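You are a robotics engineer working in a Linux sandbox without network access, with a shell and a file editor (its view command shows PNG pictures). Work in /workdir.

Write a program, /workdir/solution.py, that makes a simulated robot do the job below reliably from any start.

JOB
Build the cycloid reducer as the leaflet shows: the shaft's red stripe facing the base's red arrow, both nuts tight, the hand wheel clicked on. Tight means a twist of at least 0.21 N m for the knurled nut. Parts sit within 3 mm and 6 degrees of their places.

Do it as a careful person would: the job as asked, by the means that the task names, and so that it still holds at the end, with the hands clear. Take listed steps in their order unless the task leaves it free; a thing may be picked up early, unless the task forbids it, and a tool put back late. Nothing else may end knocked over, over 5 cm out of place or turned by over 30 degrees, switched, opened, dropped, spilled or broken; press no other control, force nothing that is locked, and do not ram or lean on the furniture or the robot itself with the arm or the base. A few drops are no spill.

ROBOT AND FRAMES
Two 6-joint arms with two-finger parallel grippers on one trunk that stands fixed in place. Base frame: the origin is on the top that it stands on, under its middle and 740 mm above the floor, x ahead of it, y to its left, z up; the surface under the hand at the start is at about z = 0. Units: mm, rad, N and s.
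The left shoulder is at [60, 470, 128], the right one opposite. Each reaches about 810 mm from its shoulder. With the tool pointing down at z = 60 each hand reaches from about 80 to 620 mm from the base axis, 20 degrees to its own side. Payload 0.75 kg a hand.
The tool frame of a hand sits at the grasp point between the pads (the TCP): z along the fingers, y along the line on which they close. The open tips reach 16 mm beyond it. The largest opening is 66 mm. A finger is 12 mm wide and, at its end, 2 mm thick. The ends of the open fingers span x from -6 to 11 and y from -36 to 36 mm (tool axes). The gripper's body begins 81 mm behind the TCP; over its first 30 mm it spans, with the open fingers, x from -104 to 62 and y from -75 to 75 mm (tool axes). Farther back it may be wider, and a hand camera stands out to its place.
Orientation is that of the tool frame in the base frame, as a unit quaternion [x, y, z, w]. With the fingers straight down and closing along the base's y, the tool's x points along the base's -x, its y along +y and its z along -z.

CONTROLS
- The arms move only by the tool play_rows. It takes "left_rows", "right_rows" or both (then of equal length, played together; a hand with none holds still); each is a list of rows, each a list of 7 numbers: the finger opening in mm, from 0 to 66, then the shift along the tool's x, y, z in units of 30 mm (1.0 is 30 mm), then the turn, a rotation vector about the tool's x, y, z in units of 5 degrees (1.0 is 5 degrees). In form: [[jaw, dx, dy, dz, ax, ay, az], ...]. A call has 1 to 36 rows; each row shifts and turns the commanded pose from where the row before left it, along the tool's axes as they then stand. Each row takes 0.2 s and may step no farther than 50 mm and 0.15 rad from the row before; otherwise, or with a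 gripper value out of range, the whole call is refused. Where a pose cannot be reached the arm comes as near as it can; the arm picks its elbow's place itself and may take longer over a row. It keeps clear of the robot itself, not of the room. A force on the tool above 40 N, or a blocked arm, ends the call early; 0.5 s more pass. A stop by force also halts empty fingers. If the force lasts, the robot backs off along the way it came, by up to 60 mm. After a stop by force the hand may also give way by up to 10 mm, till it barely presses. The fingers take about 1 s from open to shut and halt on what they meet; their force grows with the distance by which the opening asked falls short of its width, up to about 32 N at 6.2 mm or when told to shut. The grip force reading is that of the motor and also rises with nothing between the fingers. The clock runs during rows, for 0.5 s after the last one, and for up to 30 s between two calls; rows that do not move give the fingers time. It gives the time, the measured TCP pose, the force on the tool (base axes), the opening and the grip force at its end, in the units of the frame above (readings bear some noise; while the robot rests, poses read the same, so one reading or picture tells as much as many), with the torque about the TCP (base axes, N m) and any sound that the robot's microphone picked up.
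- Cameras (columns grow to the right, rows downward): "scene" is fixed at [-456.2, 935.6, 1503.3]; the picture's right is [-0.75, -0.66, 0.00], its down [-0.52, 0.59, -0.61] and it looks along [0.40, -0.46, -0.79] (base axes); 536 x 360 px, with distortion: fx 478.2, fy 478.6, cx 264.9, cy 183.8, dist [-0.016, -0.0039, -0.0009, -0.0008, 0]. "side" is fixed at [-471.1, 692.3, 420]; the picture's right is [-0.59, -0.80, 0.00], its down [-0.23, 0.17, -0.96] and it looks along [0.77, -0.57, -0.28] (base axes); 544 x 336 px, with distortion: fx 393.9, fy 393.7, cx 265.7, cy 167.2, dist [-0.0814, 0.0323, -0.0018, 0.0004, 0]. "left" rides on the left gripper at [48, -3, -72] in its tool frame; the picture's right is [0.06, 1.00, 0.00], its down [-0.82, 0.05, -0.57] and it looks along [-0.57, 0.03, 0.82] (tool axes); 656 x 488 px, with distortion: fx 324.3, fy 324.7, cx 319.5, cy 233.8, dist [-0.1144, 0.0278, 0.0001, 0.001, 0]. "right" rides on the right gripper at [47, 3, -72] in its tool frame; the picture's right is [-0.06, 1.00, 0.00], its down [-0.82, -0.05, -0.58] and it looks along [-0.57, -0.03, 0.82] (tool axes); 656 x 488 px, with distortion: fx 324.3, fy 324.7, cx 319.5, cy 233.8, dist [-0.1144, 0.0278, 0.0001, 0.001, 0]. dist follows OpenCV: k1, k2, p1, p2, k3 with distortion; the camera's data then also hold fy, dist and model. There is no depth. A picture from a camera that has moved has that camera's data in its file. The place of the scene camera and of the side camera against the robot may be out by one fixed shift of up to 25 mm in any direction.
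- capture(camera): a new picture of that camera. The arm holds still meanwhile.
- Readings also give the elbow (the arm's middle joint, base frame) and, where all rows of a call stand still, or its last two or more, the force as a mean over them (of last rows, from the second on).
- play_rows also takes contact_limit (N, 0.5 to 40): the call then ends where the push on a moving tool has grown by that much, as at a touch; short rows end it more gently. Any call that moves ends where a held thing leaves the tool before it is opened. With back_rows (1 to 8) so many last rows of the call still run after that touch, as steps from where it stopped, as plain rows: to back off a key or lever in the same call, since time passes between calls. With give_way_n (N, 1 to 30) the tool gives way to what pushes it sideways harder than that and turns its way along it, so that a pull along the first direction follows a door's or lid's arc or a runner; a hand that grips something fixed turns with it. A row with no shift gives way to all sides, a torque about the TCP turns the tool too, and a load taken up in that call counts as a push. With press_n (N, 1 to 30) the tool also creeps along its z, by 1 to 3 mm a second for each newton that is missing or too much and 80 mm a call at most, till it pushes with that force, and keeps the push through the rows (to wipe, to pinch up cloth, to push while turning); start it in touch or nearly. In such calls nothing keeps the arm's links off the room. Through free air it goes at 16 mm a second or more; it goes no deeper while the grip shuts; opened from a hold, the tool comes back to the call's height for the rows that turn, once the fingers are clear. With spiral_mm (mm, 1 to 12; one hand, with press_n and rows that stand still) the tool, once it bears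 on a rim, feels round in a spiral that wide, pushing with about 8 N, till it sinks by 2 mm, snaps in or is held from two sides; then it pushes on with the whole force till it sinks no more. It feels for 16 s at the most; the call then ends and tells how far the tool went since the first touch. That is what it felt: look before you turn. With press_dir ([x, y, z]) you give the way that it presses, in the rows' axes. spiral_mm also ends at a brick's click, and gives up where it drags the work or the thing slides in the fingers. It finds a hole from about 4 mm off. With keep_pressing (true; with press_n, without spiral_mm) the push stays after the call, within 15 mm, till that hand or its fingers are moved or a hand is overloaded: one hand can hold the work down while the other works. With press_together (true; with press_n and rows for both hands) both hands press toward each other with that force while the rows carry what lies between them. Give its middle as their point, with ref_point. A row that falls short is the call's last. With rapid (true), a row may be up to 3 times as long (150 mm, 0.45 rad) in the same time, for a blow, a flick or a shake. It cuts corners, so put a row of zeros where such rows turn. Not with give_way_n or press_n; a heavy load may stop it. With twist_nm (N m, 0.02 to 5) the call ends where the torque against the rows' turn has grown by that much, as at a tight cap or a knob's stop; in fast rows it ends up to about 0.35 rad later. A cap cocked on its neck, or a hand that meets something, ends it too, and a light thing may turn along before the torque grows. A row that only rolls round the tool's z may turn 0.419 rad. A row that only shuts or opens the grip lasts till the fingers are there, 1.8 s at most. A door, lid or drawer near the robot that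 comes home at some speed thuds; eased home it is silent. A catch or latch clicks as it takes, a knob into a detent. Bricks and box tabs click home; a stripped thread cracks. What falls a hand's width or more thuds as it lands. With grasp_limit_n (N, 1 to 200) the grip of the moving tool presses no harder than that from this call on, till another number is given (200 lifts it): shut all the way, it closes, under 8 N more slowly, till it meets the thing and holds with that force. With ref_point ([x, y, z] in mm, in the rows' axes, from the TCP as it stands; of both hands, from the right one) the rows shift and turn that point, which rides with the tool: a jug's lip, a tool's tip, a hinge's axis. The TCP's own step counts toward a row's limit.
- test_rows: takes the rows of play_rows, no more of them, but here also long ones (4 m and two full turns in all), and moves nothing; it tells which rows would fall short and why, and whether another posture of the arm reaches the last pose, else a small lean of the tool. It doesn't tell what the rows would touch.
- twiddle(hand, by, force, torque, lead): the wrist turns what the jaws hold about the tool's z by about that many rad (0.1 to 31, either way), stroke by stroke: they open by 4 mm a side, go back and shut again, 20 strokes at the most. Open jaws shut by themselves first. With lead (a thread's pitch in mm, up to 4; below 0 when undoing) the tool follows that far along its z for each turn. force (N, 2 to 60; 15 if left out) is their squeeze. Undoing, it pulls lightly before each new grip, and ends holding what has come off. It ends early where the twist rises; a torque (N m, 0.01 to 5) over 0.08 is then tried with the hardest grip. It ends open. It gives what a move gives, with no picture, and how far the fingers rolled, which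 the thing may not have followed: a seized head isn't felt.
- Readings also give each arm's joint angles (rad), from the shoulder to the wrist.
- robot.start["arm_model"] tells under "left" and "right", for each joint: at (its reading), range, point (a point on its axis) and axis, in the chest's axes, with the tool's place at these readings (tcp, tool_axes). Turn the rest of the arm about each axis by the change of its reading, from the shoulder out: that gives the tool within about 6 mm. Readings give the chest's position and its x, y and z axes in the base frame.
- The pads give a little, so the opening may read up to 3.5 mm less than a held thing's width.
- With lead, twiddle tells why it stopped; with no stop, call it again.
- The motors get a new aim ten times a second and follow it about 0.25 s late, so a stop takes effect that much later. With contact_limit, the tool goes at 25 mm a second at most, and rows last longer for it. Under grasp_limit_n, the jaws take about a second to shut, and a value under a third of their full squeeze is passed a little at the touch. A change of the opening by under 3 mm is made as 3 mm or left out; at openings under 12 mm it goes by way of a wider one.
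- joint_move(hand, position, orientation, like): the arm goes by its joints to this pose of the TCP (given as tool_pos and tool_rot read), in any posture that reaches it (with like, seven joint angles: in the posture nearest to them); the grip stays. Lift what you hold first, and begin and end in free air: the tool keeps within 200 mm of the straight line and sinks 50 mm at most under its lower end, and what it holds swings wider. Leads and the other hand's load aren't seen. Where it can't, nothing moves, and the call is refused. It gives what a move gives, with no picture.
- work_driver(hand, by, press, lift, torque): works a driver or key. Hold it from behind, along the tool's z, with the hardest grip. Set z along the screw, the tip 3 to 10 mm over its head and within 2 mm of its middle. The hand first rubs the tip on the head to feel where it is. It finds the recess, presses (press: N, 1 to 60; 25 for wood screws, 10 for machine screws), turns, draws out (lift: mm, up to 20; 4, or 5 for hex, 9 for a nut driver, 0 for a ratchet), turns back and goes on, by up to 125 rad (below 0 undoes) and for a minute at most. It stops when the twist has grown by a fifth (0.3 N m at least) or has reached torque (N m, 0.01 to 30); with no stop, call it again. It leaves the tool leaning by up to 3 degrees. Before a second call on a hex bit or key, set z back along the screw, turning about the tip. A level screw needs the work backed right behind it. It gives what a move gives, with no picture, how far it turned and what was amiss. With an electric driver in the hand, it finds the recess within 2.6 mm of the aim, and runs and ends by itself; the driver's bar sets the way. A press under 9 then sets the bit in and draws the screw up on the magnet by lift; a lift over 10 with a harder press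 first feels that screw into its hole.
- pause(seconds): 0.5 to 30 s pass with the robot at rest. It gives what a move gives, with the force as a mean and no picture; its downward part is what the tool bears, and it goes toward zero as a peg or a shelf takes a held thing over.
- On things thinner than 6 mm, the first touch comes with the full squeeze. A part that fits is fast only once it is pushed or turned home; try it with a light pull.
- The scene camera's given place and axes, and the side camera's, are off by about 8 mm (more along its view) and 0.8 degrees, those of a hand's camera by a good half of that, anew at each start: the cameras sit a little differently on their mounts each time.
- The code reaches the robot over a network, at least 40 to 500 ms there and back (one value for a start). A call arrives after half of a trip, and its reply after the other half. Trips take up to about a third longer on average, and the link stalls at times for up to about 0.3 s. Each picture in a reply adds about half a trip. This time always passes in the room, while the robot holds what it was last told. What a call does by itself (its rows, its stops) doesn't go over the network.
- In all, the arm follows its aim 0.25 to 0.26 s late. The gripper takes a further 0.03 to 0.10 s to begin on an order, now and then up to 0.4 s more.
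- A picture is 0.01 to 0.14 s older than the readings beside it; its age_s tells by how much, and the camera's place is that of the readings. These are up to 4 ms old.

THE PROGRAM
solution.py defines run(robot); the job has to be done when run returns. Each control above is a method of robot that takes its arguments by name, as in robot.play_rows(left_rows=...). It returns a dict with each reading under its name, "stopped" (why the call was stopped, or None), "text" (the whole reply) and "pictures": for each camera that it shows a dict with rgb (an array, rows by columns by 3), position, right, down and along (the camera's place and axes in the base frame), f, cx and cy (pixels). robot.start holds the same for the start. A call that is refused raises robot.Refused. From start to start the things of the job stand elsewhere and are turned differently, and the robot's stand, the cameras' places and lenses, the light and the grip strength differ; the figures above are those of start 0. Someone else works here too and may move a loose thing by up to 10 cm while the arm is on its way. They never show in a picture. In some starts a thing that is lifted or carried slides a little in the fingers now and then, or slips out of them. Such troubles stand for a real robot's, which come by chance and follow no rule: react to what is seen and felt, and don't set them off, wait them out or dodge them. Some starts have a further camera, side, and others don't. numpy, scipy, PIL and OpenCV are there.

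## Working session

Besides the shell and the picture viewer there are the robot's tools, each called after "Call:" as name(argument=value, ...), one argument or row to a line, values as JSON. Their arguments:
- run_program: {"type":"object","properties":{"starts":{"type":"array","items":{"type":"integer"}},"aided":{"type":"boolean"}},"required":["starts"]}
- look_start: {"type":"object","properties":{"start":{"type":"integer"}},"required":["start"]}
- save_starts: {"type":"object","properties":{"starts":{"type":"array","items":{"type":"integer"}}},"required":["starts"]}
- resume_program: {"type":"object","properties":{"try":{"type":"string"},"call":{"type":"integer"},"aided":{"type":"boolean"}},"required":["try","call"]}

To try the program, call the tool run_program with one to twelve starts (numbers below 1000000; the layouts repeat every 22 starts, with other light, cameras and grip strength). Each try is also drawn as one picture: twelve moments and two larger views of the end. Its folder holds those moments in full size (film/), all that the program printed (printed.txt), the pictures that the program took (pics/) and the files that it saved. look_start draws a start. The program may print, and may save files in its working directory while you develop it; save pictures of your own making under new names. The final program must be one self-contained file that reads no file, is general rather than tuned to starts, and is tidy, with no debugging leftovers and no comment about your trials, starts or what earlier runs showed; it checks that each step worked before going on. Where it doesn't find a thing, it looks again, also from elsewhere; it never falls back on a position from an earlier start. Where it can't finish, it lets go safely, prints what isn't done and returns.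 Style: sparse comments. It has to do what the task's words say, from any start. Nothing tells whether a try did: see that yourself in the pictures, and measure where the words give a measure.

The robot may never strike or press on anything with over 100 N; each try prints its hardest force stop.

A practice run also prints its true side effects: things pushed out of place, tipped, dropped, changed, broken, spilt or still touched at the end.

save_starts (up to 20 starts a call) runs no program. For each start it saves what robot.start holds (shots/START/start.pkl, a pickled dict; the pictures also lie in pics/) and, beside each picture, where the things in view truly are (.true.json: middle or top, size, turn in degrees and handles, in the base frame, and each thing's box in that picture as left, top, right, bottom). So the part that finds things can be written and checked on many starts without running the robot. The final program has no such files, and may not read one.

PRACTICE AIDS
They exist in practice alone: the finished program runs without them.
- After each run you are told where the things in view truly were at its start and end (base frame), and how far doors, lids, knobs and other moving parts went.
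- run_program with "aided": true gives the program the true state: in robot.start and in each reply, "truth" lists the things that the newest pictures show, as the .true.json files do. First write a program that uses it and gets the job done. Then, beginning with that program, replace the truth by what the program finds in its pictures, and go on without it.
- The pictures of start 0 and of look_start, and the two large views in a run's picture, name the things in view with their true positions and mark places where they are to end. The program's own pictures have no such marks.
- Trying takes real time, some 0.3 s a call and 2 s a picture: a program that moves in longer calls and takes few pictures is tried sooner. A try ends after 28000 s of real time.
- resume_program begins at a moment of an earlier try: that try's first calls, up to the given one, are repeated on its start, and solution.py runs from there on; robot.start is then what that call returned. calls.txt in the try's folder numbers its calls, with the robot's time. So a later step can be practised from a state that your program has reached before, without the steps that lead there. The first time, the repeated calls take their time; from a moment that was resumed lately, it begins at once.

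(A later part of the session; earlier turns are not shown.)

```bash
cd /workdir; cat src/40_find.py src/41_spot.py
```

```text
# ---------------------------------------------------------------- finding things

ON_TABLE = (6, 6, 0, 0, 0, 0)


def tints(view):
    """Per pixel, against the table's own colour: log green/red, log blue/green and log brightness."""
    if view.tints is None:
        r, g, b = np.moveaxis(2 * np.log(view.soft), 2, 0)
        tint = np.dstack([g - r, b - g, g])
        some = tint[::4, ::4][view.hidden[::4, ::4] == 0]
        teal = some[(some[:, 0] > 0.22) & (abs(some[:, 1]) < 0.3)]
        view.tints = tint - np.median(teal if len(teal) > 200 else some, axis=0)
    return view.tints


def foreign(view):
    """From -1 on the bare table to 1 on anything else."""
    tint = tints(view)
    return np.clip((np.hypot(tint[..., 0], tint[..., 1]) - 0.25) / 0.1, -1, 1).astype(np.float32)


def plan_view(view, values, z, step=4):
    """A picture's values laid out on the level z, 0 where it shows nothing; and the places of the cells."""
    eye = view.camera[:3, 3]
    offsets = np.arange(-500, 501, step)
    grid = np.dstack([*np.meshgrid(eye[0] + offsets, eye[1] + offsets), np.full((len(offsets),) * 2, z)])
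    X = apply(inv(view.camera), grid.reshape(-1, 3))
    uv = view.lens.project(X)
    shown = (view.shows(uv) & (X[:, 2] > 0.5 * norm(X[:, :2], axis=1))).reshape(grid.shape[:2])
    laid = cv2.remap(values, uv.reshape(*shown.shape, 2).astype(np.float32), None, cv2.INTER_LINEAR)
    return laid * shown, grid


def find_rectangle(view, values, length, width, z):
    """Where something of this size stands out best from the table around it: pose and merit up to 2."""
    laid, grid = plan_view(view, values, z)
    x, y = np.meshgrid(*[np.arange(-160, 161, 4)] * 2)
    best = (0, None)
    for yaw in np.radians(np.arange(0, 180, 5)):
        out = np.maximum(abs(x * math.cos(yaw) + y * math.sin(yaw)) - length / 2,
                         abs(y * math.cos(yaw) - x * math.sin(yaw)) - width / 2)
        inside, band = out < -2, (out > 6) & (out < 26)
        kernel = (inside / inside.sum() - band / band.sum()).astype(np.float32)
        merit = cv2.filter2D(laid, -1, kernel, borderType=cv2.BORDER_CONSTANT)
        i = np.unravel_index(merit.argmax(), merit.shape)
        if merit[i] > best[0]:
            best = (merit[i], frame((*grid[i][:2], 0), rz(yaw)))
    return best[1], best[0]


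def nearby(step):
    return [(x * step, y * step, 0, 0, 0, 0) for x, y in sorted(itertools.product((0, -1, 1), repeat=2), key=norm)]


def find_base(view, shape):
    """The base's fit in a picture, from no knowledge of its place; None if it isn't there."""
    middle, merit = find_rectangle(view, foreign(view), 200, 144, 10)
    if merit < 0.9:
        return None
    fits = []
    for turn in (0, math.pi):
        guess = middle @ frame(R=rz(turn)) @ frame((0, 6, 0))
        rough = view.search(shape, guess, (10, 10, 10, 2, 2, 4), nearby(6), 0.75)
        fits.append(view.fit(shape, rough.pose, (10, 10, 20, 5, 5, 4), (4, 3, 2, 2)))
    fit = max(fits, key=lambda f: f.score)
    return fit if fit.score > 0.6 and fit.count > 200 else None


class Sighting:
    """The base as one picture shows it, in the camera's frame."""

    def __init__(self, view, fit):
        self.arm, self.q, self.seen = view.arm, view.q, inv(view.camera) @ fit.pose
        doubt = np.linalg.inv(fit.information + 1e-4 * np.eye(6)) + np.diag([0.3, 0.3, 0.3, 0.1, 0.1, 0.1]) ** 2
        self.weight = np.linalg.cholesky(np.linalg.inv(doubt)).T

    def base(self, errors=None):
        return self.arm.true_pose(self.q, errors) @ self.arm.mount @ self.seen


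def calibrate(arms, sightings):
    """Fits the arms' reading errors so that all sightings agree on one level base; returns its pose."""
    spread = np.radians([0.5, 0.6, 0.6, 2, 2.5, 2.5, 0.2, 0.2, 0.6, 0.6])
    first = sightings[0].base()

    def unpack(x):
        return ({arm: x[3 + 10 * i:13 + 10 * i] * spread for i, arm in enumerate(arms)},
                frame((first[0, 3] + x[0], first[1, 3] + x[1], 0), rz(heading(first) + x[2] / 50)))

    def misses(x):
        errors, base = unpack(x)
        return np.concatenate([x[3:], *(s.weight @ untwist(inv(base) @ s.base(errors[s.arm])) for s in sightings)])

    errors, base = unpack(least_squares(misses, np.zeros(3 + 10 * len(arms)), loss="soft_l1", f_scale=2).x)
    for arm in arms:
        arm.errors = errors[arm]
    return base


def colour_masks(view):
    u, v, light = np.moveaxis(tints(view), 2, 0)
    red = (u < -0.9) & (v > -0.3)
    grey = (u < -0.24) & (abs(v) < 0.22) & ~red
    plate = view.plate & grey
    if plate.any():
        plate &= light < np.median(light[plate]) + 0.35
    grey, table = grey & ~plate, plate | (np.hypot(u, v) < 0.25)
    masks = dict(red=red, yellow=(v < -0.25) & (u < -0.05), green=(v < -0.25) & (u >= -0.05), blue=(v > 0.2) & ~red,
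                 grey=grey, dark=grey & (light < 0.25), white=grey & (light > 0.1), steel=grey | red, table=table)
    return {name: mask & (view.hidden == 0) for name, mask in masks.items()}


def seeds(view, mask, kind, z):
    """Places where a patch of a part's colour and size lies at the height z."""
    if kind is BAR:
        middle, merit = find_rectangle(view, np.where(view.plate, 2.0 * mask - 1, foreign(view)).astype(np.float32), 188, 40, 20)
        return [middle[:2, 3]] if merit > 0.9 else []
    laid, grid = plan_view(view, mask.astype(np.float32), z, 2.5)
    size = kind.radius / 2.5
    dense = cv2.GaussianBlur(laid, (0, 0), 0.7 * size)
    if kind is TUBE:
        labels, count = ndimage.label(dense > 0.3)
        return [grid[labels == i][:, :2].mean(0) for i in range(1, count + 1)]
    merit = dense - cv2.GaussianBlur(laid, (0, 0), 1.5 * size)
    return grid[(merit == ndimage.maximum_filter(merit, int(size) * 2 + 1)) & (merit > 0.22 * kind.share)][:, :2]


def table_around(view, masks, kind, pose, gap):
    """The share of bare table on a band round a part."""
    def grown(by):
        return view.silhouette(kind.shape.solids + (0, 0, by, 0, 0), pose) > 0
    band = grown(gap + 5) & ~grown(gap) & (view.hidden == 0)
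    return masks["table"][band].mean() if band.any() else 0


def redness(view, pose):
    """From 0 to 1: how red the picture is where a shaft at this pose shows its marks."""
    marks = SHAFT_MARKS[unhidden(SHAFT_MARKS, apply(inv(pose), view.camera[:3, 3]), SHAFT.shape.solids)]
    uv = view.pixels(apply(pose, marks))
    col, row = np.round(uv[view.shows(uv)]).astype(int).T
    return (np.clip((-tints(view)[row, col, 0] - 0.45) / 0.3, 0, 1).sum() + 0.3) / (len(col) + 1)


def fit_upright(view, kind, guess):
    """A part's fit near a place, whichever way it is turned."""
    reach = float(np.clip(1500 / norm(guess[:3, 3] - view.camera[:3, 3]), 4, 10))
    spread, reaches = (6, 6, 1, 0, 0, 10 if kind.symmetry else 0), (reach, 4, 3, 2, 2)
    if kind is SHAFT:
        cam = view.search(SHAFT_CAM, guess, (6, 6, 1, 0, 0, 0), nearby(4), 0.8, reaches).pose
        fits = [view.fit(kind.shape, cam @ frame(R=rz(a)) @ frame((0, THROW, 0)), (2, 2, 1, 0, 0, 8), (3, 2, 2)) for a in YAWS]
        return max(fits, key=lambda f: f.score + 0.5 * redness(view, f.pose))
    if kind.symmetry:
        turns = np.radians(np.arange(0, 360 / kind.symmetry, 10.3))
        guess = max((view.fit(kind.shape, guess @ frame(R=rz(a)), spread, reaches[:4]) for a in turns), key=lambda f: f.score).pose
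    return view.search(kind.shape, guess, spread, nearby(min(4, kind.radius / 3)), 0.8, reaches)


def agreement(view, masks, kind, pose):
    """From 0 to 1: how well a part at this pose accounts for a patch on the table."""
    body = (view.silhouette(kind.shape.solids, pose) > 0) & (view.hidden == 0)
    around = view.silhouette(kind.shape.solids + (0, 0, 8, -8, 8), pose) > 0
    return (body & ~masks["table"]).sum() / ((body | around & masks[kind.colour]).sum() + 1)


def lay_on_patch(view, masks, kind, guess, rest):
    """The poses near a place, one in each quarter turn, in which a part lying as in `rest` best covers its colour."""
    evidence = np.select([masks[kind.colour], masks["table"], view.hidden == 0], [1, -1, 0.2])
    moves = np.vstack([np.diag((1, 1, 45 / kind.height ** 0.7)) * s for s in (1, -1)])

    def pose(x):
        return guess @ twist((*x[:2], 0, 0, 0, x[2])) @ rest

    def covered(x):
        return evidence[view.silhouette(kind.shape.solids, pose(x)) > 0].sum()

    def climb(x):
        for step in (4, 2, 1):
            for _ in range(5):
                x, before = max([x, *(x + step * moves)], key=covered), x
                if x is before:
                    break
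        return x

    return [pose(climb(max((np.array([0, 0, a + b]) for b in range(0, 90, 10)), key=covered))) for a in range(0, 360, 90)]


def fit_loosely(view, kind, pose):
    """A part's fit near a pose, free to lean."""
    middle = frame((0, 0, kind.middle))
    spread = (3, 3, 8, 10, 5, 5) if kind in (BAR, DISC) else (3, 3, 3, 10, 10, 0)
    fit = view.fit(Posed(kind.whole, inv(middle)), pose @ middle, spread, (7, 5, 4, 3, 2, 2))
    return Fit(fit.pose @ inv(middle), fit.x, fit.score)


def fit_stray(view, masks, kind, guess):
    """A part's fit near a place, however it lies. The shiny shaft goes by its patch alone."""
    rests = [kind.laid(ry(math.radians(lean)) @ rz(i * math.pi / 2)) for i, lean in enumerate(kind.leans)]
    poses = [pose for rest in rests for pose in lay_on_patch(view, masks, kind, guess, rest)]
    fits = [Fit(pose, None, 0.9) if kind is SHAFT else fit_loosely(view, kind, pose) for pose in poses]
    fits += [fit_loosely(view, kind, fit_upright(view, kind, shifted(guess, z=z)).pose) for z in ((0, 10, 25) if kind is BAR else (0,))]
    return max((Fit(fit.pose, None, fit.score * agreement(view, masks, kind, fit.pose) ** 0.5) for fit in fits), key=lambda f: f.score)


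def judge(view, masks, kind, pose):
    """From 0 to 1: how well colour and surroundings speak for this part at this pose."""
    shown = (view.silhouette(kind.shape.solids, pose) > 0) & (view.hidden == 0)
    in_sight = view.shows(view.pixels(apply(pose, kind.shape.fixed[:, :3]))).mean()
    if in_sight < 0.6 or not shown.any() or (kind.colour != "blue" and masks["blue"][shown].mean() > 0.12):
        return 0
    merit = min(1, masks[kind.colour][shown].mean() / kind.share) * min(1, in_sight / 0.85)
    if kind is SHAFT and pose[2, 2] > 0.9:
        merit *= min(1, 0.5 + redness(view, pose))
    return merit * min(1, table_around(view, masks, kind, pose, 8 if kind is BAR else 2) / 0.6)


def guesses(view, masks, kind, levels, expected):
    """Where a part may be, on the `levels` of each place; with `expected`, only near that place."""
    places = list(seeds(view, masks[kind.colour], kind, kind.middle))
    if expected is not None:
        places = [at for at in places if norm(at - expected) < 20] + [expected]
    for guess in (frame((*at, level)) for at in places for level in levels(at)):
        way = guess[:3, 3] - view.camera[:3, 3]
        steep = norm(way[:2]) < -1.4 * way[2] or norm(way) < 200
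        if norm(way) < 580 and steep and table_around(view, masks, kind, guess, 8) > 0.3:
            yield guess


def spot_parts(view, kinds, expected=None):
    """The upright parts of these kinds that a picture shows on the table."""
    masks = colour_masks(view)
    fits = [(kind, fit_upright(view, kind, guess)) for kind in kinds
            for guess in guesses(view, masks, kind, lambda at: {kind.level, 0}, expected)]
    spots = [Part(kind, fit.pose, fit.score * judge(view, masks, kind, fit.pose)) for kind, fit in fits]
    return [spot for spot in spots if spot.merit > 0.45]


def spot_strays(view, kind, levels, expected=None):
    """The parts of this kind that a picture shows in any pose."""
    masks = colour_masks(view)
    fits = [fit_stray(view, masks, kind, guess) for guess in guesses(view, masks, kind, levels, expected)]
    spots = [Part(kind, fit.pose, fit.score * judge(view, masks, kind, fit.pose)) for fit in fits]
    return [spot for spot in spots if spot.merit > 0.45]


def find_leaflet(views):
    """Upright cylinders that hold the leaning leaflet: found by the white strip whose foot borders on the table."""
    xs, ys = np.arange(400, 720, 5), np.arange(-600, 600, 5)
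    grid = np.dstack([*np.meshgrid(xs, ys), np.zeros((len(ys), len(xs)))]).reshape(-1, 3)
    white, table = np.zeros((2, len(grid)), bool)
    for view in views:
        uv = view.pixels(grid)
        shown = view.shows(uv) & (apply(inv(view.camera), grid)[:, 2] > 100)
        col, row = np.round(uv[shown]).astype(int).T
        white[shown] |= colour_masks(view)["white"][row, col]
        table[shown] |= foreign(view)[row, col] < -0.9
    shape = (len(ys), len(xs))
    labels, count = ndimage.label(ndimage.binary_opening(
        ndimage.binary_closing(white.reshape(shape), iterations=3) & ~table.reshape(shape), iterations=2))
    if count == 0:
        return np.zeros((0, 5))
    sheet = labels == np.bincount(labels.ravel())[1:].argmax() + 1
    y, x = ys[sheet.any(1)], xs[sheet.argmax(1)][sheet.any(1)]
    pairs = [(i, j) for i in range(0, len(y), 3) for j in range(i + 8, len(y), 3)]
    slopes = [(i, (x[j] - x[i]) / (y[j] - y[i])) for i, j in pairs]
    straight = [(abs(x - x[i] - s * (y - y[i])) < 9) for i, s in slopes if abs(s) < 0.8]
    if not straight:
        return np.zeros((0, 5))
    foot = max(straight, key=np.sum)
    slope, offset = np.polyfit(y[foot], x[foot], 1)
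    back = np.array([1, -slope]) / math.hypot(1, slope)
    return np.array([(*((offset + slope * t, t) + back * d), 20, 0, 1.45 * (d - 5))
                     for t in np.arange(y[foot].min() + 5, y[foot].max() + 10, 20) for d in range(20, 190, 20)])
```

```bash
cd /workdir; cat src/50_plan.py src/60_cell.py
```

```text
# ---------------------------------------------------------------- planning

PAD = 12.0
SHAFT_TOP = 104.0
TILTS = np.radians([0, 10, -10, 20, -20, 30, -30, 40, -40])
YAWS = np.radians(np.arange(0, 360, 15))
RELAY = 25.0
NEVER = 1000.0


def hand_points(gap):
    """Points on the gripper's hull, in the tool frame."""
    points = []
    for z in (16, 11, 4, -5, -18, -33, -49, -65, -81):
        back = 16 - z
        for x in np.linspace(-4 - 0.31 * back, 10 + 0.19 * back, 3 + back // 25):
            for y in np.linspace(min(0.1 * back, 5), 2.5 + 0.43 * back, 2 + back // 30):
                points += [(x, gap / 2 + y, z), (x, -gap / 2 - y, z)]
    points += itertools.product((-32, -11, 11, 32), range(-75, 76, 15), (-81,))
    points += itertools.product((-104, -86, -68, -50), (-30, -10, 10, 30), (-81, -125))
    points += itertools.product((36, 49, 62), (-16, 0, 16), (-58, -86))
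    points += itertools.product((-35, 0, 35), (-40, 40), (-120, -160, -200))
    return np.array(points, float)


def clearance(X, obstacles):
    near = obstacles[norm(obstacles[:, :2] - X[:, :2].mean(0), axis=1) < obstacles[:, 2] + 200]
    beside = np.hypot(X[:, :1] - near[:, 0], X[:, 1:2] - near[:, 1]) - near[:, 2]
    above = X[:, 2:] - near[:, 3]
    return np.where((beside > 0) & (above > 0), np.hypot(beside, above), np.maximum(beside, above)).min(initial=60)


def grasp_pose(kind, foot, yaw, tilt):
    """The tool's pose round an upright part."""
    R = downward(yaw, tilt)
    at = foot + (0, 0, kind.grip + 16 - PAD + 6 * abs(math.sin(tilt)))
    return frame(at - R @ (0 if kind is NUT else 3, 0, PAD), R)


def stray_grasp(kind, pose, yaw, tilt):
    """The tool's pose round a part that lies anyhow."""
    R, at = downward(yaw, tilt), apply(pose, (0, 0, max(kind.grip + 4, 0.62 * kind.height)))
    floor = max(0, apply(pose, kind.hull)[:, 2].min())
    return frame((*at[:2], max(at[2], floor + 7 + 3 * abs(tilt))) - R @ (3, 0, PAD), R)


def pose_cost(arm, T, hull, obstacles, rise):
    """How awkward a tool pose is that must be reached from `rise` above."""
    X = apply(T, hull)
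    over_table = (X[:, 2] + np.where(hull[:, 2] > 0, 5, -2)).min()
    slack = min(arm.slack(T), arm.slack(shifted(T, z=rise)))
    if over_table < 0.5 or slack < 0:
        return NEVER
    q = arm.joints(T)
    room = min(clearance(X, obstacles), over_table)
    if room < 0.5:
        return NEVER
    stretch = max(0, 0.75 - arm.joints(shifted(T, z=rise))[2])
    limits = 15 * stretch + 300 * max(0, 0.04 - slack) + 4 * max(0, abs(q[5]) - 2.6)
    return max(0, 9 - room) ** 2 / 4 + limits + 0.3 * abs(q[5]) + abs(q[3])


class Seat:
    """Where a part belongs, in the base's frame. Coming down, its foot passes `top` and may catch at each of `gates`."""

    def __init__(self, kind, at, z, gates, top=None, turn=0.0):
        self.kind, self.pose, self.z = kind, frame((*at, z), rz(turn)), z
        self.gates, self.top = gates, top or gates[0]


def seats():
    """The leaflet's steps in their order."""
    return [[Seat(BEARING, (0, 0), 14, [19.5])],
            [Seat(SHAFT, (0, 0), 16, [32])],
            [Seat(ROLLER, at, 32, [49.5]) for at in PINS],
            [Seat(BUSH, CAM, 35, [59.5], SHAFT_TOP)],
            [Seat(DISC, CAM, 35, [59, 50], SHAFT_TOP, -math.pi / 2)],
            [Seat(TUBE, at, 14, [88]) for at in STUDS],
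            [Seat(BAR, (0, 0), 62, [88], SHAFT_TOP)],
            [Seat(GUIDE, (0, 0), 62, [SHAFT_TOP, 72])],
            [Seat(NUT, at, 72, [88]) for at in STUDS],
            [Seat(WHEEL, (0, 0), 90, [SHAFT_TOP])]]


class Move:
    """One way to carry a part: the arm, and the tool's yaw and tilt where it takes the part."""

    def __init__(self, cost=NEVER, arm=None, yaw=0.0, tilt=0.0):
        self.cost, self.arm, self.yaw, self.tilt = cost, arm, yaw, tilt


class Planner:
    """Weighs grasps against the obstacles as they stand now."""

    def __init__(self, job):
        self.job, self.known = job, {}

    def cost(self, arm, kind, foot, yaw, tilt, rise, without=None, opening=14):
        key = (arm, kind, *foot, round(wrap(yaw), 2), tilt, rise, without)
            if (kind, opening) not in self.known:
                self.known[kind, opening] = hand_points(kind.width + opening)
            if without not in self.known:
                self.known[without] = self.job.obstacles(without)
            self.known[key] = pose_cost(arm, grasp_pose(kind, foot, yaw, tilt), self.known[kind, opening],
                                        self.known[without], rise)

    def picks(self, arm, part, tilt):
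        yaws = heading(part.pose) + np.array([0, math.pi]) if part.kind is BAR else YAWS
        for yaw in yaws:
            cost = self.cost(arm, part.kind, part.pose[:3, 3], yaw, tilt, part.kind.height - part.kind.grip + 8, part)
            if cost < NEVER:
                yield cost + 20 * abs(tilt) + part.failures(arm, downward(yaw, tilt)), yaw

    def put(self, arm, part, goal, rise, yaw, tilt, symmetry):
        """The least cost of setting down a part that was taken at this yaw."""
        yaws = YAWS
        if symmetry:
            yaws = yaw - heading(part.pose) + heading(goal) + 2 * math.pi / symmetry * np.arange(symmetry)
        return min(self.cost(arm, part.kind, goal[:3, 3], y, tilt, rise, part, 6) for y in yaws)

    def direct(self, part, goal, rise, tilts, symmetry, arms=None):
        best = Move()
        for tilt, arm in itertools.product(tilts, arms or self.job.arms):
            if best.cost < 20 * abs(tilt):
                break
            for cost, yaw in sorted(self.picks(arm, part, tilt)):
                if cost > best.cost:
                    break
                cost += self.put(arm, part, goal, rise, yaw, tilt, symmetry)
                if cost < best.cost:
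                    best = Move(cost, arm, yaw, tilt)
                if not symmetry:
                    break
        return best

    def to_seat(self, part, seat):
        goal, rise = self.job.base @ seat.pose, seat.top + 12 - seat.z
        tilts = {NUT: TILTS[:1], BAR: TILTS[:7], SHAFT: TILTS[:7]}.get(part.kind, TILTS[:5])
        best = self.direct(part, goal, rise, tilts, part.kind.symmetry)
        if part.kind is SHAFT and best.cost > 8:
            unturned = self.direct(part, goal, rise, tilts, 0)
            best = unturned if unturned.cost + 5 < best.cost else best
        return best

    def relay(self, part, seat):
        """A move to a free place on the table from which the part can go straight to its seat."""
        places, room = self.job.free_places(part)
        far = np.max([norm(places - arm.shoulder[:2], axis=1) for arm in self.job.arms], axis=0)
        merit = np.minimum(room, 45) - 0.25 * np.maximum(far - 520, 0) - 0.02 * norm(places - part.at, axis=1)
        best = (NEVER, None, None)
        for place in places[np.argsort(-merit)][room[np.argsort(-merit)] > 15][:40:2]:
            goal = frame((*place, 0), part.pose[:3, :3])
            move = self.direct(part, goal, 20, TILTS, 2 * (part.kind is BAR))
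            if move.cost < best[0]:
                home, part.pose = part.pose, goal
                total = move.cost + self.to_seat(part, seat).cost
                part.pose = home
                best = min(best, (total, move, goal), key=lambda b: b[0])
            if best[0] < 12:
                break
        return best

    def rescue(self, part, arms):
        """How to stand a stray part on the table, or else to lay it where that can be done.

        Gives the arm, the grasp, the part's pose as grasped, and the place and pose to put it down in.
        """
        kind, obstacles, hull = part.kind, self.job.obstacles(part), hand_points(part.kind.width + 12)
        poses = [part.pose] + [part.pose @ frame((0, 0, kind.height), ry(math.pi))] * (kind.leans is EITHER_END)
        yaws = azimuth(part.pose[:2, 0 if kind is BAR else 2]) + np.array([0, math.pi])
        if kind is not BAR and abs(part.pose[2, 2]) > 0.96:
            yaws = YAWS[::2]
        side, best = math.radians(100 if kind is SHAFT else 90), (NEVER, None)
        for arm in arms:
            places = self.job.roomy_places(arm, Part(kind, levelled(part.pose)), part.at)[:12:4]
            for pose, yaw, tilt in itertools.product(poses, yaws, np.radians(sorted(range(-55, 56, 5), key=abs))):
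                grasp, axes = stray_grasp(kind, pose, yaw, tilt), rz(-yaw) @ pose[:3, :3]
                cost = pose_cost(arm, grasp, hull, obstacles, 35) + part.failures(arm, grasp[:3, :3])
                for lean, place in itertools.product((0, side, -side) if kind.leans else (0,), places):
                    extra = 100 * (lean != 0) + 50 * (lean != 0 and part.lean < 120)
                    if cost + extra < best[0] - 3:
                        rest = kind.laid(ry(lean - math.atan2(axes[0, 2], axes[2, 2])) @ axes) if lean else frame()
                        tool = rest @ inv(pose) @ grasp
                        turns = (0, math.pi) if kind is BAR else YAWS
                        put = min(pose_cost(arm, place @ frame(R=rz(a)) @ tool, hull, obstacles, 20) for a in turns)
                        best = min(best, (cost + extra + put, (arm, grasp, pose, place, rest)), key=lambda b: b[0])
        note("rescue", round(best[0], 1), part.lean, part.at)
        if best[1] is None:
            raise Trouble(f"the {kind.name} can't be taken where it lies")
        return best[1]

# ---------------------------------------------------------------- the workplace

# Where the left hand looks over the table from: x, y, yaw and tilt. The right hand's are mirrored.
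SURVEY = [(270, 130, -90, -25), (170, 260, -100, -20), (370, 280, -80, -25), (300, 500, -90, -25), (300, 430, 60, -25)]
EVERYWHERE = [np.array([x, y], float) for x in (360, 90) for y in range(-560, 561, 160)]
GREYS = ("steel", "grey", "white", "dark")
POLE = [(0, 0, 50, 50), (0, 0, 40, 95), (-12, 0, 28, 140), (-35, 0, 28, 400), (-70, 0, 28, 600)]
ARM_FOOT = [(102, 12), (101, 128), (97, 190), (70, 400)]
PLATE_COLUMNS = [(x, y, 14, 0, 13) for x in range(-88, 89, 16) for y in range(-66, 55, 15)] + [(0, 0, 21, 0, 19)]


class Cell:
    """The arms, what stands on the table, and the ways between."""

    def __init__(self, robot):
        self.robot = robot
        self.arms = [Arm(robot, "left"), Arm(robot, "right")]
        self.base, self.shape, self.sightings = None, bare_base(), []
        self.loose, self.built, self.refuted, self.looks, self.surveyed = [], [], [], 0, False
        self.fixed = np.array(POLE + [(*arm.shoulder[:2], *column) for arm in self.arms for column in ARM_FOOT], float)

    def obstacles(self, without=None):
        """Columns for all that stands on the table, apart from one part and what it rests on."""
        ignored = REST if without is not None and without.kind is BAR else None
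        rows = [self.fixed, *(part.columns() for part in self.loose if part is not without and part.kind is not ignored)]
        if self.base is not None:
            rows.append(columns(np.vstack([self.shape.solids, PLATE_COLUMNS]), self.base))
        return np.vstack(rows)

    def free_places(self, part):
        """Places on the table, and the room that a part would have round it at each."""
        obstacles = self.obstacles(part if part.kind is not BAR else None)
        places = np.array(list(itertools.product(range(100, 461, 20), range(-500, 501, 20))), float)
        return places, np.min([(norm(places[:, None] + own[:2] - part.at - obstacles[:, :2], axis=2) - obstacles[:, 2]).min(1) - own[2]
                               for own in part.columns()], axis=0)

    def roomy_places(self, arm, part, near):
        """Poses on the table to put an upright part down in, the best first."""
        places, room = self.free_places(part)
        far = norm(places - arm.shoulder[:2], axis=1)
        merit = np.minimum(room, 45) - 0.05 * norm(places - near, axis=1) - np.maximum(abs(far - 400) - 110, 0)
        return [frame((*at, 0), part.pose[:3, :3]) for at in places[np.argsort(-merit)]]

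    @staticmethod
    def sidesteps(arm, T):
        """Steps that may come before a swing: none, away from the arm's own foot or the pole, or to a short radius."""
        from_pole, from_foot = T[:2, 3], T[:2, 3] - arm.shoulder[:2]
        to_radius = from_foot * (265 / norm(from_foot) - 1)
        away = to_radius if norm(from_foot) < 265 else from_pole * max(0, 240 / norm(from_pole) - 1)
        return np.zeros(2), away, to_radius

    def route(self, arm, goal, jaw, load):
        """The poses up, and those across and down to the goal, no higher than the obstacles call for."""
        obstacles, start = self.obstacles(), arm.pose
        hull = np.vstack([hand_points(gap) for gap in {arm.jaw, jaw}] + ([] if load is None else [load]))

        def room(poses):
            return min(clearance(apply(T, hull), obstacles) for T in poses)

        def straight(A, B, step=30):
            return [arm.eased(T) for T in between(A, B, step)] if norm(A[:3, 3] - B[:3, 3]) > 1 else []

        best = (-math.inf,)
        for height, step in sorted(itertools.product(range(65, 270, 15), range(3)), key=lambda c: c[0] + 50 * c[1]):
            A, B = (shifted(T, z=max(0, height - apply(T, hull)[:, 2].min())) for T in (start, goal))
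            A2, B2 = (shifted(T, *self.sidesteps(arm, T)[step]) for T in (A, B))
            across = straight(A, A2) + arm.arc(A2, B2) + straight(B2, B)
            spare = room(across) - max(min(18, room([A, B]) - 2), 8 if height < 110 else 1)
            if spare > best[0] + 1 or spare > 0:
                best = (spare, A, across, B)
            if spare > 0:
                break
        _, A, across, B = best
        up = straight(start, A, 20)
        return up + up[-1:], across + straight(B, goal, 20)

    def go(self, arm, goal, jaw=None, load=None):
        up, onward = self.route(arm, goal, arm.jaw if jaw is None else jaw, load)
        if not arm.follow(up + onward, jaw, jaw_after=len(up)):
            note("STOP", arm.reply["text"])
            raise Trouble(f"the {arm.name} arm was stopped on its way: {arm.reply['stopped'] or 'out of reach'}")

    def park(self, arm):
        if arm.pose[1, 3] * arm.side < 480 or arm.pose[2, 3] < 200:
            self.go(arm, frame((*(arm.shoulder[:2] + polar(250, 0.3 * arm.side)), 240), downward(0.3 * arm.side)), OPEN)

    def travel(self, arm, goal, jaw=None, load=None):
        self.park(self.arms[1 - self.arms.index(arm)])
        self.go(arm, arm.eased(goal), jaw, load)

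    def look(self, arm):
        view = arm.look()
        if arm.gap > 60 and len(arm.mount_fits) < 7:
            arm.check_mount(view)
        return view.hide_fingers()

    def nearer_arm(self, at):
        return min(self.arms, key=lambda arm: norm(at - arm.shoulder[:2]))

    def look_at(self, arm, at, height=250, roll=0.0, jaw=OPEN, load=None):
        """A picture of a place on the table from above."""
        way = at - arm.shoulder[:2]
        waist = arm.side * np.clip(arm.side * azimuth(way), -1.25, 0.6)
        stand = arm.shoulder[:2] + polar(np.clip(norm(way), 250, 430), waist)
        stand[0] = min(stand[0], 400)
        R = tipped(at - stand, math.atan2(norm(at - stand), height + 80)) @ downward(waist + roll, -0.3)
        self.travel(arm, frame((*stand, height), R), jaw, load)
        return self.look(arm)

    def survey(self):
        views = []
        for arm in self.arms:
            for x, y, yaw, tilt in SURVEY:
                self.travel(arm, frame((x, y * arm.side, 280), downward(*np.radians([yaw * arm.side, tilt]))), OPEN)
                views.append(self.look(arm))
                self.note_base(views[-1])
            if self.sightings:
                views += [self.view_base(arm, 0, 70), self.view_base(arm, 1.2 * arm.side, 40)]
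        for at in itertools.product((260, 400, 120), (0, 180, -180)):
            if self.base is None and self.note_base(self.look_at(self.nearer_arm(at), np.array(at), 280)):
                views += [self.view_base(arm, roll * arm.side, 60) for arm in self.arms for roll in (0, 1.2)]
        if self.base is None:
            raise Trouble("the base was not found")
        self.fixed = np.vstack([self.fixed, find_leaflet(views)[:, [0, 1, 2, 4]]])
        self.take_stock([spot for view in views for spot in spot_parts(view, KINDS)])
        self.surveyed = True
        self.search(KINDS[:-1], EVERYWHERE)

    def note_base(self, view):
        fit = find_base(view, self.shape)
        if fit:
            self.sightings.append(Sighting(view, fit))
            self.base = calibrate(self.arms, self.sightings)
        return fit

    def view_base(self, arm, roll, back):
        yaw = azimuth(self.base[:2, 3] - arm.shoulder[:2]) + roll
        self.travel(arm, frame((*(self.base[:2, 3] - polar(back, yaw)), 170), downward(yaw)), OPEN)
        view = self.look(arm)
        fit = view.search(self.shape, self.base, (8, 8, 8, 2, 2, 2), nearby(5), 0.7)
        if fit.score > 0.6:
            self.sightings.append(Sighting(view, view.fit(self.shape, fit.pose, (9, 9, 9, 3, 3, 3), (3, 2, 2))))
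            self.base = calibrate(self.arms, self.sightings)
        return view

    def find_base_again(self, arm, load=None):
        for roll in (0, 1.2, -1.2):
            fit = find_base(self.look_at(arm, self.base[:2, 3], 250, roll, None, load), self.shape)
            if fit:
                note("base again", untwist(inv(self.base) @ fit.pose), fit.score)
                self.base = levelled(fit.pose)
                return
        raise Trouble("the base is not where it was")

    def lacking(self, kind):
        return kind.count - sum(thing.kind is kind for thing in self.loose + self.built)

    def is_free(self, at, without=None):
        taken = self.obstacles(without)
        return -130 < at[0] < 640 and abs(at[1]) < 720 and (norm(taken[:, :2] - at, axis=1) > taken[:, 2] + 5).all()

    def take_stock(self, spots):
        for spot in sorted(spots, key=lambda s: -s.merit):
            if spot.merit > 0.55 and self.lacking(spot.kind) > 0 and self.is_free(spot.at, spot):
                self.loose.append(spot)
                note("found", spot.kind.name, spot.at, spot.merit, "lean", spot.lean)

    def strays(self, view, kind, expected=None):
        """Parts of this kind in any pose, on the table or on other things, apart from the ones known."""
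        taken = self.obstacles(expected)
        taken = taken[taken[:, 2] > 12]

        def levels(at):
            level = taken[norm(taken[:, :2] - at, axis=1) < taken[:, 2] - 2, 3].max(initial=0.5) - 0.5
            doubted = expected is None and sum(norm(at - place) < 20 for place in self.refuted) > 1
            return [level] * int(level < 50 and not doubted and -130 < at[0] < 640 and abs(at[1]) < 720)

        known = [(p.kind, p.pose) for p in self.loose if p is not expected] + [(s.kind, self.base @ s.pose) for s in self.built]
        for other, pose in known:
            if other.colour == kind.colour or other.colour in GREYS and kind.colour in GREYS:
                view.hide(other.shape.solids, pose)
        if kind.colour in GREYS:
            view.hide(bare_base().solids, self.base)
        view.plate = view.silhouette(np.array(PLATE_COLUMNS) + (0, 0, 3, 0, 0), self.base) > 0
        return sorted(spot_strays(view, kind, levels, expected and expected.at), key=lambda s: -s.merit)

    def search(self, kinds, places):
        """Looks at one place after another, each time from another side, while parts of these kinds are missing."""
        for at in places:
            if any(self.lacking(kind) for kind in kinds):
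                self.looks += 1
                view = self.look_at(self.nearer_arm(at), at, roll=(1.3, 0, -1.3)[self.looks % 3])
                self.take_stock(spot_parts(view, [kind for kind in kinds if self.lacking(kind)]))
                if len(kinds) == 1 and self.lacking(kinds[0]):
                    self.loose += self.strays(view, kinds[0])[:1]
                    note("stray?", self.loose[-1].kind.name, self.loose[-1].at, self.loose[-1].merit, "lean", self.loose[-1].lean)
```

```bash
cd /workdir; cat src/70_hold.py
```

```text
# ---------------------------------------------------------------- a part in the hand

HOVER = 5.5
TIGHT = 0.35


class Hold:
    """A part between the fingers.

    `held` is its pose in the tool's frame, `rest` the one it would be put on the table in, and `base` is the base's
    pose as this hand last saw it.
    """

    def __init__(self, cell, arm, part, held):
        self.cell, self.arm, self.part, self.kind, self.held = cell, arm, part, part.kind, held
        self.base, self.seat, self.seated, self.width, self.rest = cell.base, None, None, arm.gap, frame()

    @property
    def pose(self):
        return self.arm.pose @ self.held

    @property
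    def load(self):
        return apply(self.held, self.kind.hull)

    def gone(self):
        return self.arm.gap < self.width - 5

    def best_turn(self, goal, rise, symmetry):
        """Of the equal turns of a goal, the one that suits the arm best, and its cost."""
        turns = np.linspace(0, 2 * math.pi, symmetry or 72, endpoint=False)
        hull, obstacles = hand_points(self.kind.width + 6), self.cell.obstacles()
        poses = [shifted(goal, z=3) @ frame(R=rz(a)) @ self.rest @ inv(self.held) for a in turns]
        costs = [pose_cost(self.arm, T, hull, obstacles, rise) + 2 * (self.kind is NUT) * self.arm.joints(T)[5] for T in poses]
        return turns[np.argmin(costs)], min(costs)

    def sight_part(self, view):
        """Finds the part in the fingers, also where it has slid or swung."""
        kind, axis = self.kind, self.held[:3, 2]
        across = np.cross((0, 1, 0), axis) / norm(np.cross((0, 1, 0), axis))
        pads = frame(apply(self.held, (0, 0, kind.grip + 4)), np.c_[across, np.cross(axis, across), axis])
        shape = Posed(kind.shape if axis[2] < -0.8 else kind.whole, inv(pads) @ self.held)
        spin = {SHAFT: 5, DISC: 4, BAR: 0.8}.get(kind, 0)
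        fit = view.search(shape, view.tool @ pads, (1.5, 0.6, 1.5, 0.8, 3, spin), nearby(1.5)[:5], 0.75, (8, 5, 3, 2, 2))
        if fit.score < 0.65:
            slides = sorted(itertools.product(range(-8, 21, 4), range(-18, 19, 6)), key=lambda s: abs(s[0]) + abs(s[1]))
            slid = view.search(shape, view.tool @ pads, (4, 0.6, 10, 0.8, 12, spin),
                               [(0, 0, z, 0, swing, 0) for z, swing in slides], 0.8, (8, 5, 3, 2, 2))
            fit = slid if slid.score > fit.score + 0.12 else fit
        note("  held", fit.x, round(fit.score, 2), fit.count)
        if fit.score > 0.35:
            self.held = inv(view.tool) @ fit.pose @ shape.T
        view.hide(kind.shape.solids, view.tool @ self.held)

    def sight(self):
        """From one picture: the part's pose in the fingers and the base's. False if the base isn't there."""
        if self.gone():
            raise Trouble(f"the {self.kind.name} slipped out of the fingers")
        return self.observe()

    def observe(self):
        view = self.cell.look(self.arm)
        self.sight_part(view)
        fit = view.search(self.cell.shape, self.base, (3, 3, 1, 0.5, 0.5, 1), nearby(4), 0.55, (8, 5, 3, 2, 2))
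        note("  base", fit.x, round(fit.score, 2), fit.count)
        if fit.score > 0.35:
            self.base = fit.pose
        note("  foot", self.foot(), self.arm.reply[self.arm.name + "_force"])
        return fit.score > 0.35

    def tool(self, z, aside=(0, 0), turn=0.0):
        """The tool's pose that has the part's foot at this height over its seat."""
        at = frame((*(self.seated[:2, 3] + aside), z), self.seated[:3, :3] @ rz(turn))
        return self.base @ at @ inv(self.held)

    def foot(self):
        return (inv(self.base) @ self.pose)[:3, 3] - (*self.seated[:2, 3], 0)

    def hover(self, gate, aside=(0, 0), within=0.55):
        """Comes to rest a little above a gate, right over it."""
        arm, point, goal = self.arm, self.held[:3, 3], self.tool(gate, aside)
        arm.glide(arm.true_pose(arm.swung(arm.joints(goal), point, apply(goal, point)[2] + HOVER)), 6)
        arm.settle(goal, point, within, HOVER, 3, 0.3 if self.kind in (DISC, BAR) else 1, 5)

    def line_up(self, seat):
        """Brings the part to just over its first gate."""
        arm, cell = self.arm, self.cell
        for _ in range(3):
            self.base, rise = cell.base, seat.top + 8 - seat.z
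            turn, cost = self.best_turn(self.base @ seat.pose, rise, self.kind.symmetry)
            if cost >= NEVER and self.kind is SHAFT:
                turn, cost = self.best_turn(self.base @ seat.pose, rise, 0)
            if cost >= NEVER:
                raise Trouble(f"the {self.kind.name} can't be put in as it is held")
            self.seat, self.seated = seat, seat.pose @ frame(R=rz(turn))
            on_axis = -seat.pose[:2, 3] * (seat.top > seat.gates[0])
            cell.travel(arm, self.tool(seat.top + 14, on_axis), load=self.load)
            if self.sight():
                break
            cell.find_base_again(arm, self.load)
        else:
            raise Trouble("the base can't be seen from over its seat")
        if norm(untwist(inv(cell.base) @ self.base)[[0, 1, 5]]) > 3:
            cell.base = levelled(self.base)
        if seat.top > seat.gates[0]:
            self.hover(seat.top, on_axis, 1.5)
            arm.glide(self.tool(seat.gates[0] + 9, on_axis))
            self.sight()
        note("  lined up", self.foot(), "cost", round(cost, 1))

    def lower(self, gate, floor):
        """Takes the part down through a gate, till the picture shows it past."""
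        for attempt in range(6):
            self.hover(gate)
            self.arm.dip(self.held[:3, 3], self.base[2, 3] + max(gate - 7, floor - 3))
            self.sight()
            if self.foot()[2] > gate - 3.2 and attempt % 2 == 0:
                note("  BLOCKED at", gate)
                self.arm.press(4, spiral_mm=4)
                note("  spiral", self.arm.reply["text"][-300:])
                self.sight()
            if self.foot()[2] < gate - 3.2:
                return
            note("  STILL BLOCKED at", gate)
            self.arm.glide(shifted(self.arm.pose, z=HOVER))
            self.sight()
        raise Trouble(f"the {self.kind.name} won't go in")

    def release(self, by=7):
        above_tips = apply(self.pose, self.kind.hull)[:, 2].max() - apply(self.arm.pose, (0, 0, 16))[2]
        self.arm.release(min(OPEN, self.kind.width + by), above_tips + 12)

    def put_in(self, seat):
        for push in (2.5, 6):
            if self.foot()[2] > seat.z + 1.2:
                self.arm.glide(self.tool(seat.z - push), 4)
                self.sight()
        if self.foot()[2] > seat.z + 3:
            note("  HIGH")
            self.arm.press(8, spiral_mm=2)
            self.sight()
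        if self.foot()[2] > seat.z + 3.5:
            raise Trouble(f"the {self.kind.name} sticks above its seat")
        self.release()
        return True

    def roll_range(self):
        """The ends of the last joint's free travel from where it stands."""
        arm, hull, rolls = self.arm, hand_points(36), np.arange(-2.75, 2.76, 0.25)
        here = abs(rolls - arm.q[5]).argmin()
        free = [clearance(apply(arm.true_pose(np.r_[arm.q[:5], a]), hull), self.cell.fixed) > 4 or a == rolls[here] for a in rolls]
        stretches = ndimage.label(free)[0]
        return rolls[stretches == stretches[here]][[0, -1]]

    def on_stud(self, height):
        """Takes the nut to be on its stud, wherever the fingers have got to."""
        self.held = inv(self.arm.pose) @ self.base @ frame((*self.seated[:2, 3], height))

    def regrip(self, roll, height):
        """Opens round the nut and rolls back, the fingertips at this height."""
        arm = self.arm

        def centre(within):
            tips = frame(apply(self.base, (*self.seated[:2, 3], height)), downward(heading(arm.pose) + math.pi))
            arm.settle(tips @ frame((0, 0, -16)), within=within, height=within + 1, yaw=5, tries=2)

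        arm.grip(36)
        centre(2.5)
        arm.roll(roll, 0.4, 36)
        centre(1.5)

    def tighten(self, end):
        """Turns on by small steps till the twist is reached, fails to come or the fingers slip; gives the twist read."""
        arm, torques = self.arm, [0]
        while torques[-1] < TIGHT and arm.gap > self.width - 1.5 and arm.q[5] < end and len(torques) < 5 + 40 * max(torques):
            arm.roll((arm.q if arm.lost else arm.aim)[5] + 0.03, 0.1, 0)
            torques.append(arm.torque)
        note("  tighten", torques, arm.gap)
        return max(torques)

    def screw_on(self, seat):
        arm, heights, stop_at = self.arm, [self.foot()[2]], 0.16
        first, last = self.roll_range()
        arm.glide(self.tool(heights[0] - 2))
        while len(heights) < 7 or heights[-7] - heights[-1] > 0.3 * (last - first):
            near = heights[-1] < seat.z + 2.7
            ran = arm.roll(last - 0.25, 0.09 if near else 0.4, 0, twist_nm=stop_at if near else 0.3)
            note("  stroke", ran, arm.q[5], arm.torque, arm.gap, arm.reply.get("heard"))
            self.on_stud(heights[-1] - 1)
            if not self.gone():
                self.observe()
            heights.append(np.clip(self.foot()[2], heights[-1] - 3, heights[-1] + 1))
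            if (not ran or arm.torque > 0.15) and heights[-1] < seat.z + 3.5:
                if self.tighten(last + 0.1) > 0.28:
                    arm.grip(36)
                    self.release(8)
                    return True
                stop_at = min(stop_at + 0.03, 0.25)
            self.regrip(first, seat.z + 7)
            if heights[-1] > seat.z + 6 and heights[-2] - heights[-1] < 0.4:
                arm.grip(0)
                arm.glide(shifted(arm.pose, z=-3))
        arm.grip(0)
        self.on_stud(heights[-1])
        if heights[-1] > seat.z + 7:
            raise Trouble("the nut's thread does not catch")
        self.release(8)
        return False

    def click_on(self, seat):
        """Presses the wheel down in the fingers; if that makes no snap, presses on its top with the fingertips."""
        arm, snaps = self.arm, self.arm.snaps
        arm.glide(self.tool(self.foot()[2]))
        for force in (10, 20, 30):
            if arm.snaps == snaps and self.tool(seat.z)[2, 3] - arm.pose[2, 3] < 5:
                arm.press(force, 6)
                note("  press", force, arm.reply[arm.name + "_force"], arm.reply.get("heard"), self.foot())
        self.sight()
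        self.release()
        if arm.snaps > snaps:
            return True
        top = frame(apply(self.base, (0, 0, seat.z + WHEEL.height)), arm.pose[:3, :3]) @ frame((0, 0, -16))
        for rows in (0, 5, 8):
            arm.glide(shifted(top, z=8), jaw=0)
            arm.settle(top, above=8, height=4)
            arm.press(30, 10)
            if rows and arm.snaps == snaps:
                arm.shove(rows)
            note("  push", rows, arm.reply[arm.name + "_force"], arm.reply.get("heard"), arm.pose[:3, 3] - top[:3, 3])
            arm.glide(shifted(arm.pose, z=15))
            if arm.snaps > snaps:
                return True
        return False

    def landed(self):
        """Where a part that was lost over its seat has come to rest on its way in; None if it isn't there."""
        if self.seated is None or norm(self.foot()[:2]) > 12:
            return None
        heights = np.arange(0, self.foot()[2] - self.seat.z + 4, 3)
        self.cell.travel(self.arm, self.tool(max(self.foot()[2], self.seat.top) + 30), OPEN)
        view, kind = self.cell.look(self.arm), self.kind
        self.base = view.search(self.cell.shape, self.base, (3, 3, 1, 0.5, 0.5, 1), nearby(4), 0.55, (8, 5, 3, 2, 2)).pose
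        fit = view.search(kind.shape, self.base @ self.seated, (1, 1, 30, 2, 2, 8 if kind.symmetry else 0),
                          [(0, 0, z, 0, 0, 0) for z in heights], 0.85, (5, 3, 2, 2))
        body = (view.silhouette(kind.shape.solids, fit.pose) > 0) & (view.hidden == 0)
        coloured = colour_masks(view)[kind.colour][body].sum() > 0.6 * kind.share * body.sum()
        note("  landed", fit.x, fit.score, coloured)
        return fit.pose if fit.score > 0.5 and coloured else None

    def install(self, seat):
        """Fits the part and lets go; False if it is in place but could not be made fast."""
        self.line_up(seat)
        for gate in seat.gates:
            self.lower(gate, seat.z)
        return {NUT: self.screw_on, WHEEL: self.click_on}.get(self.kind, self.put_in)(seat)
```

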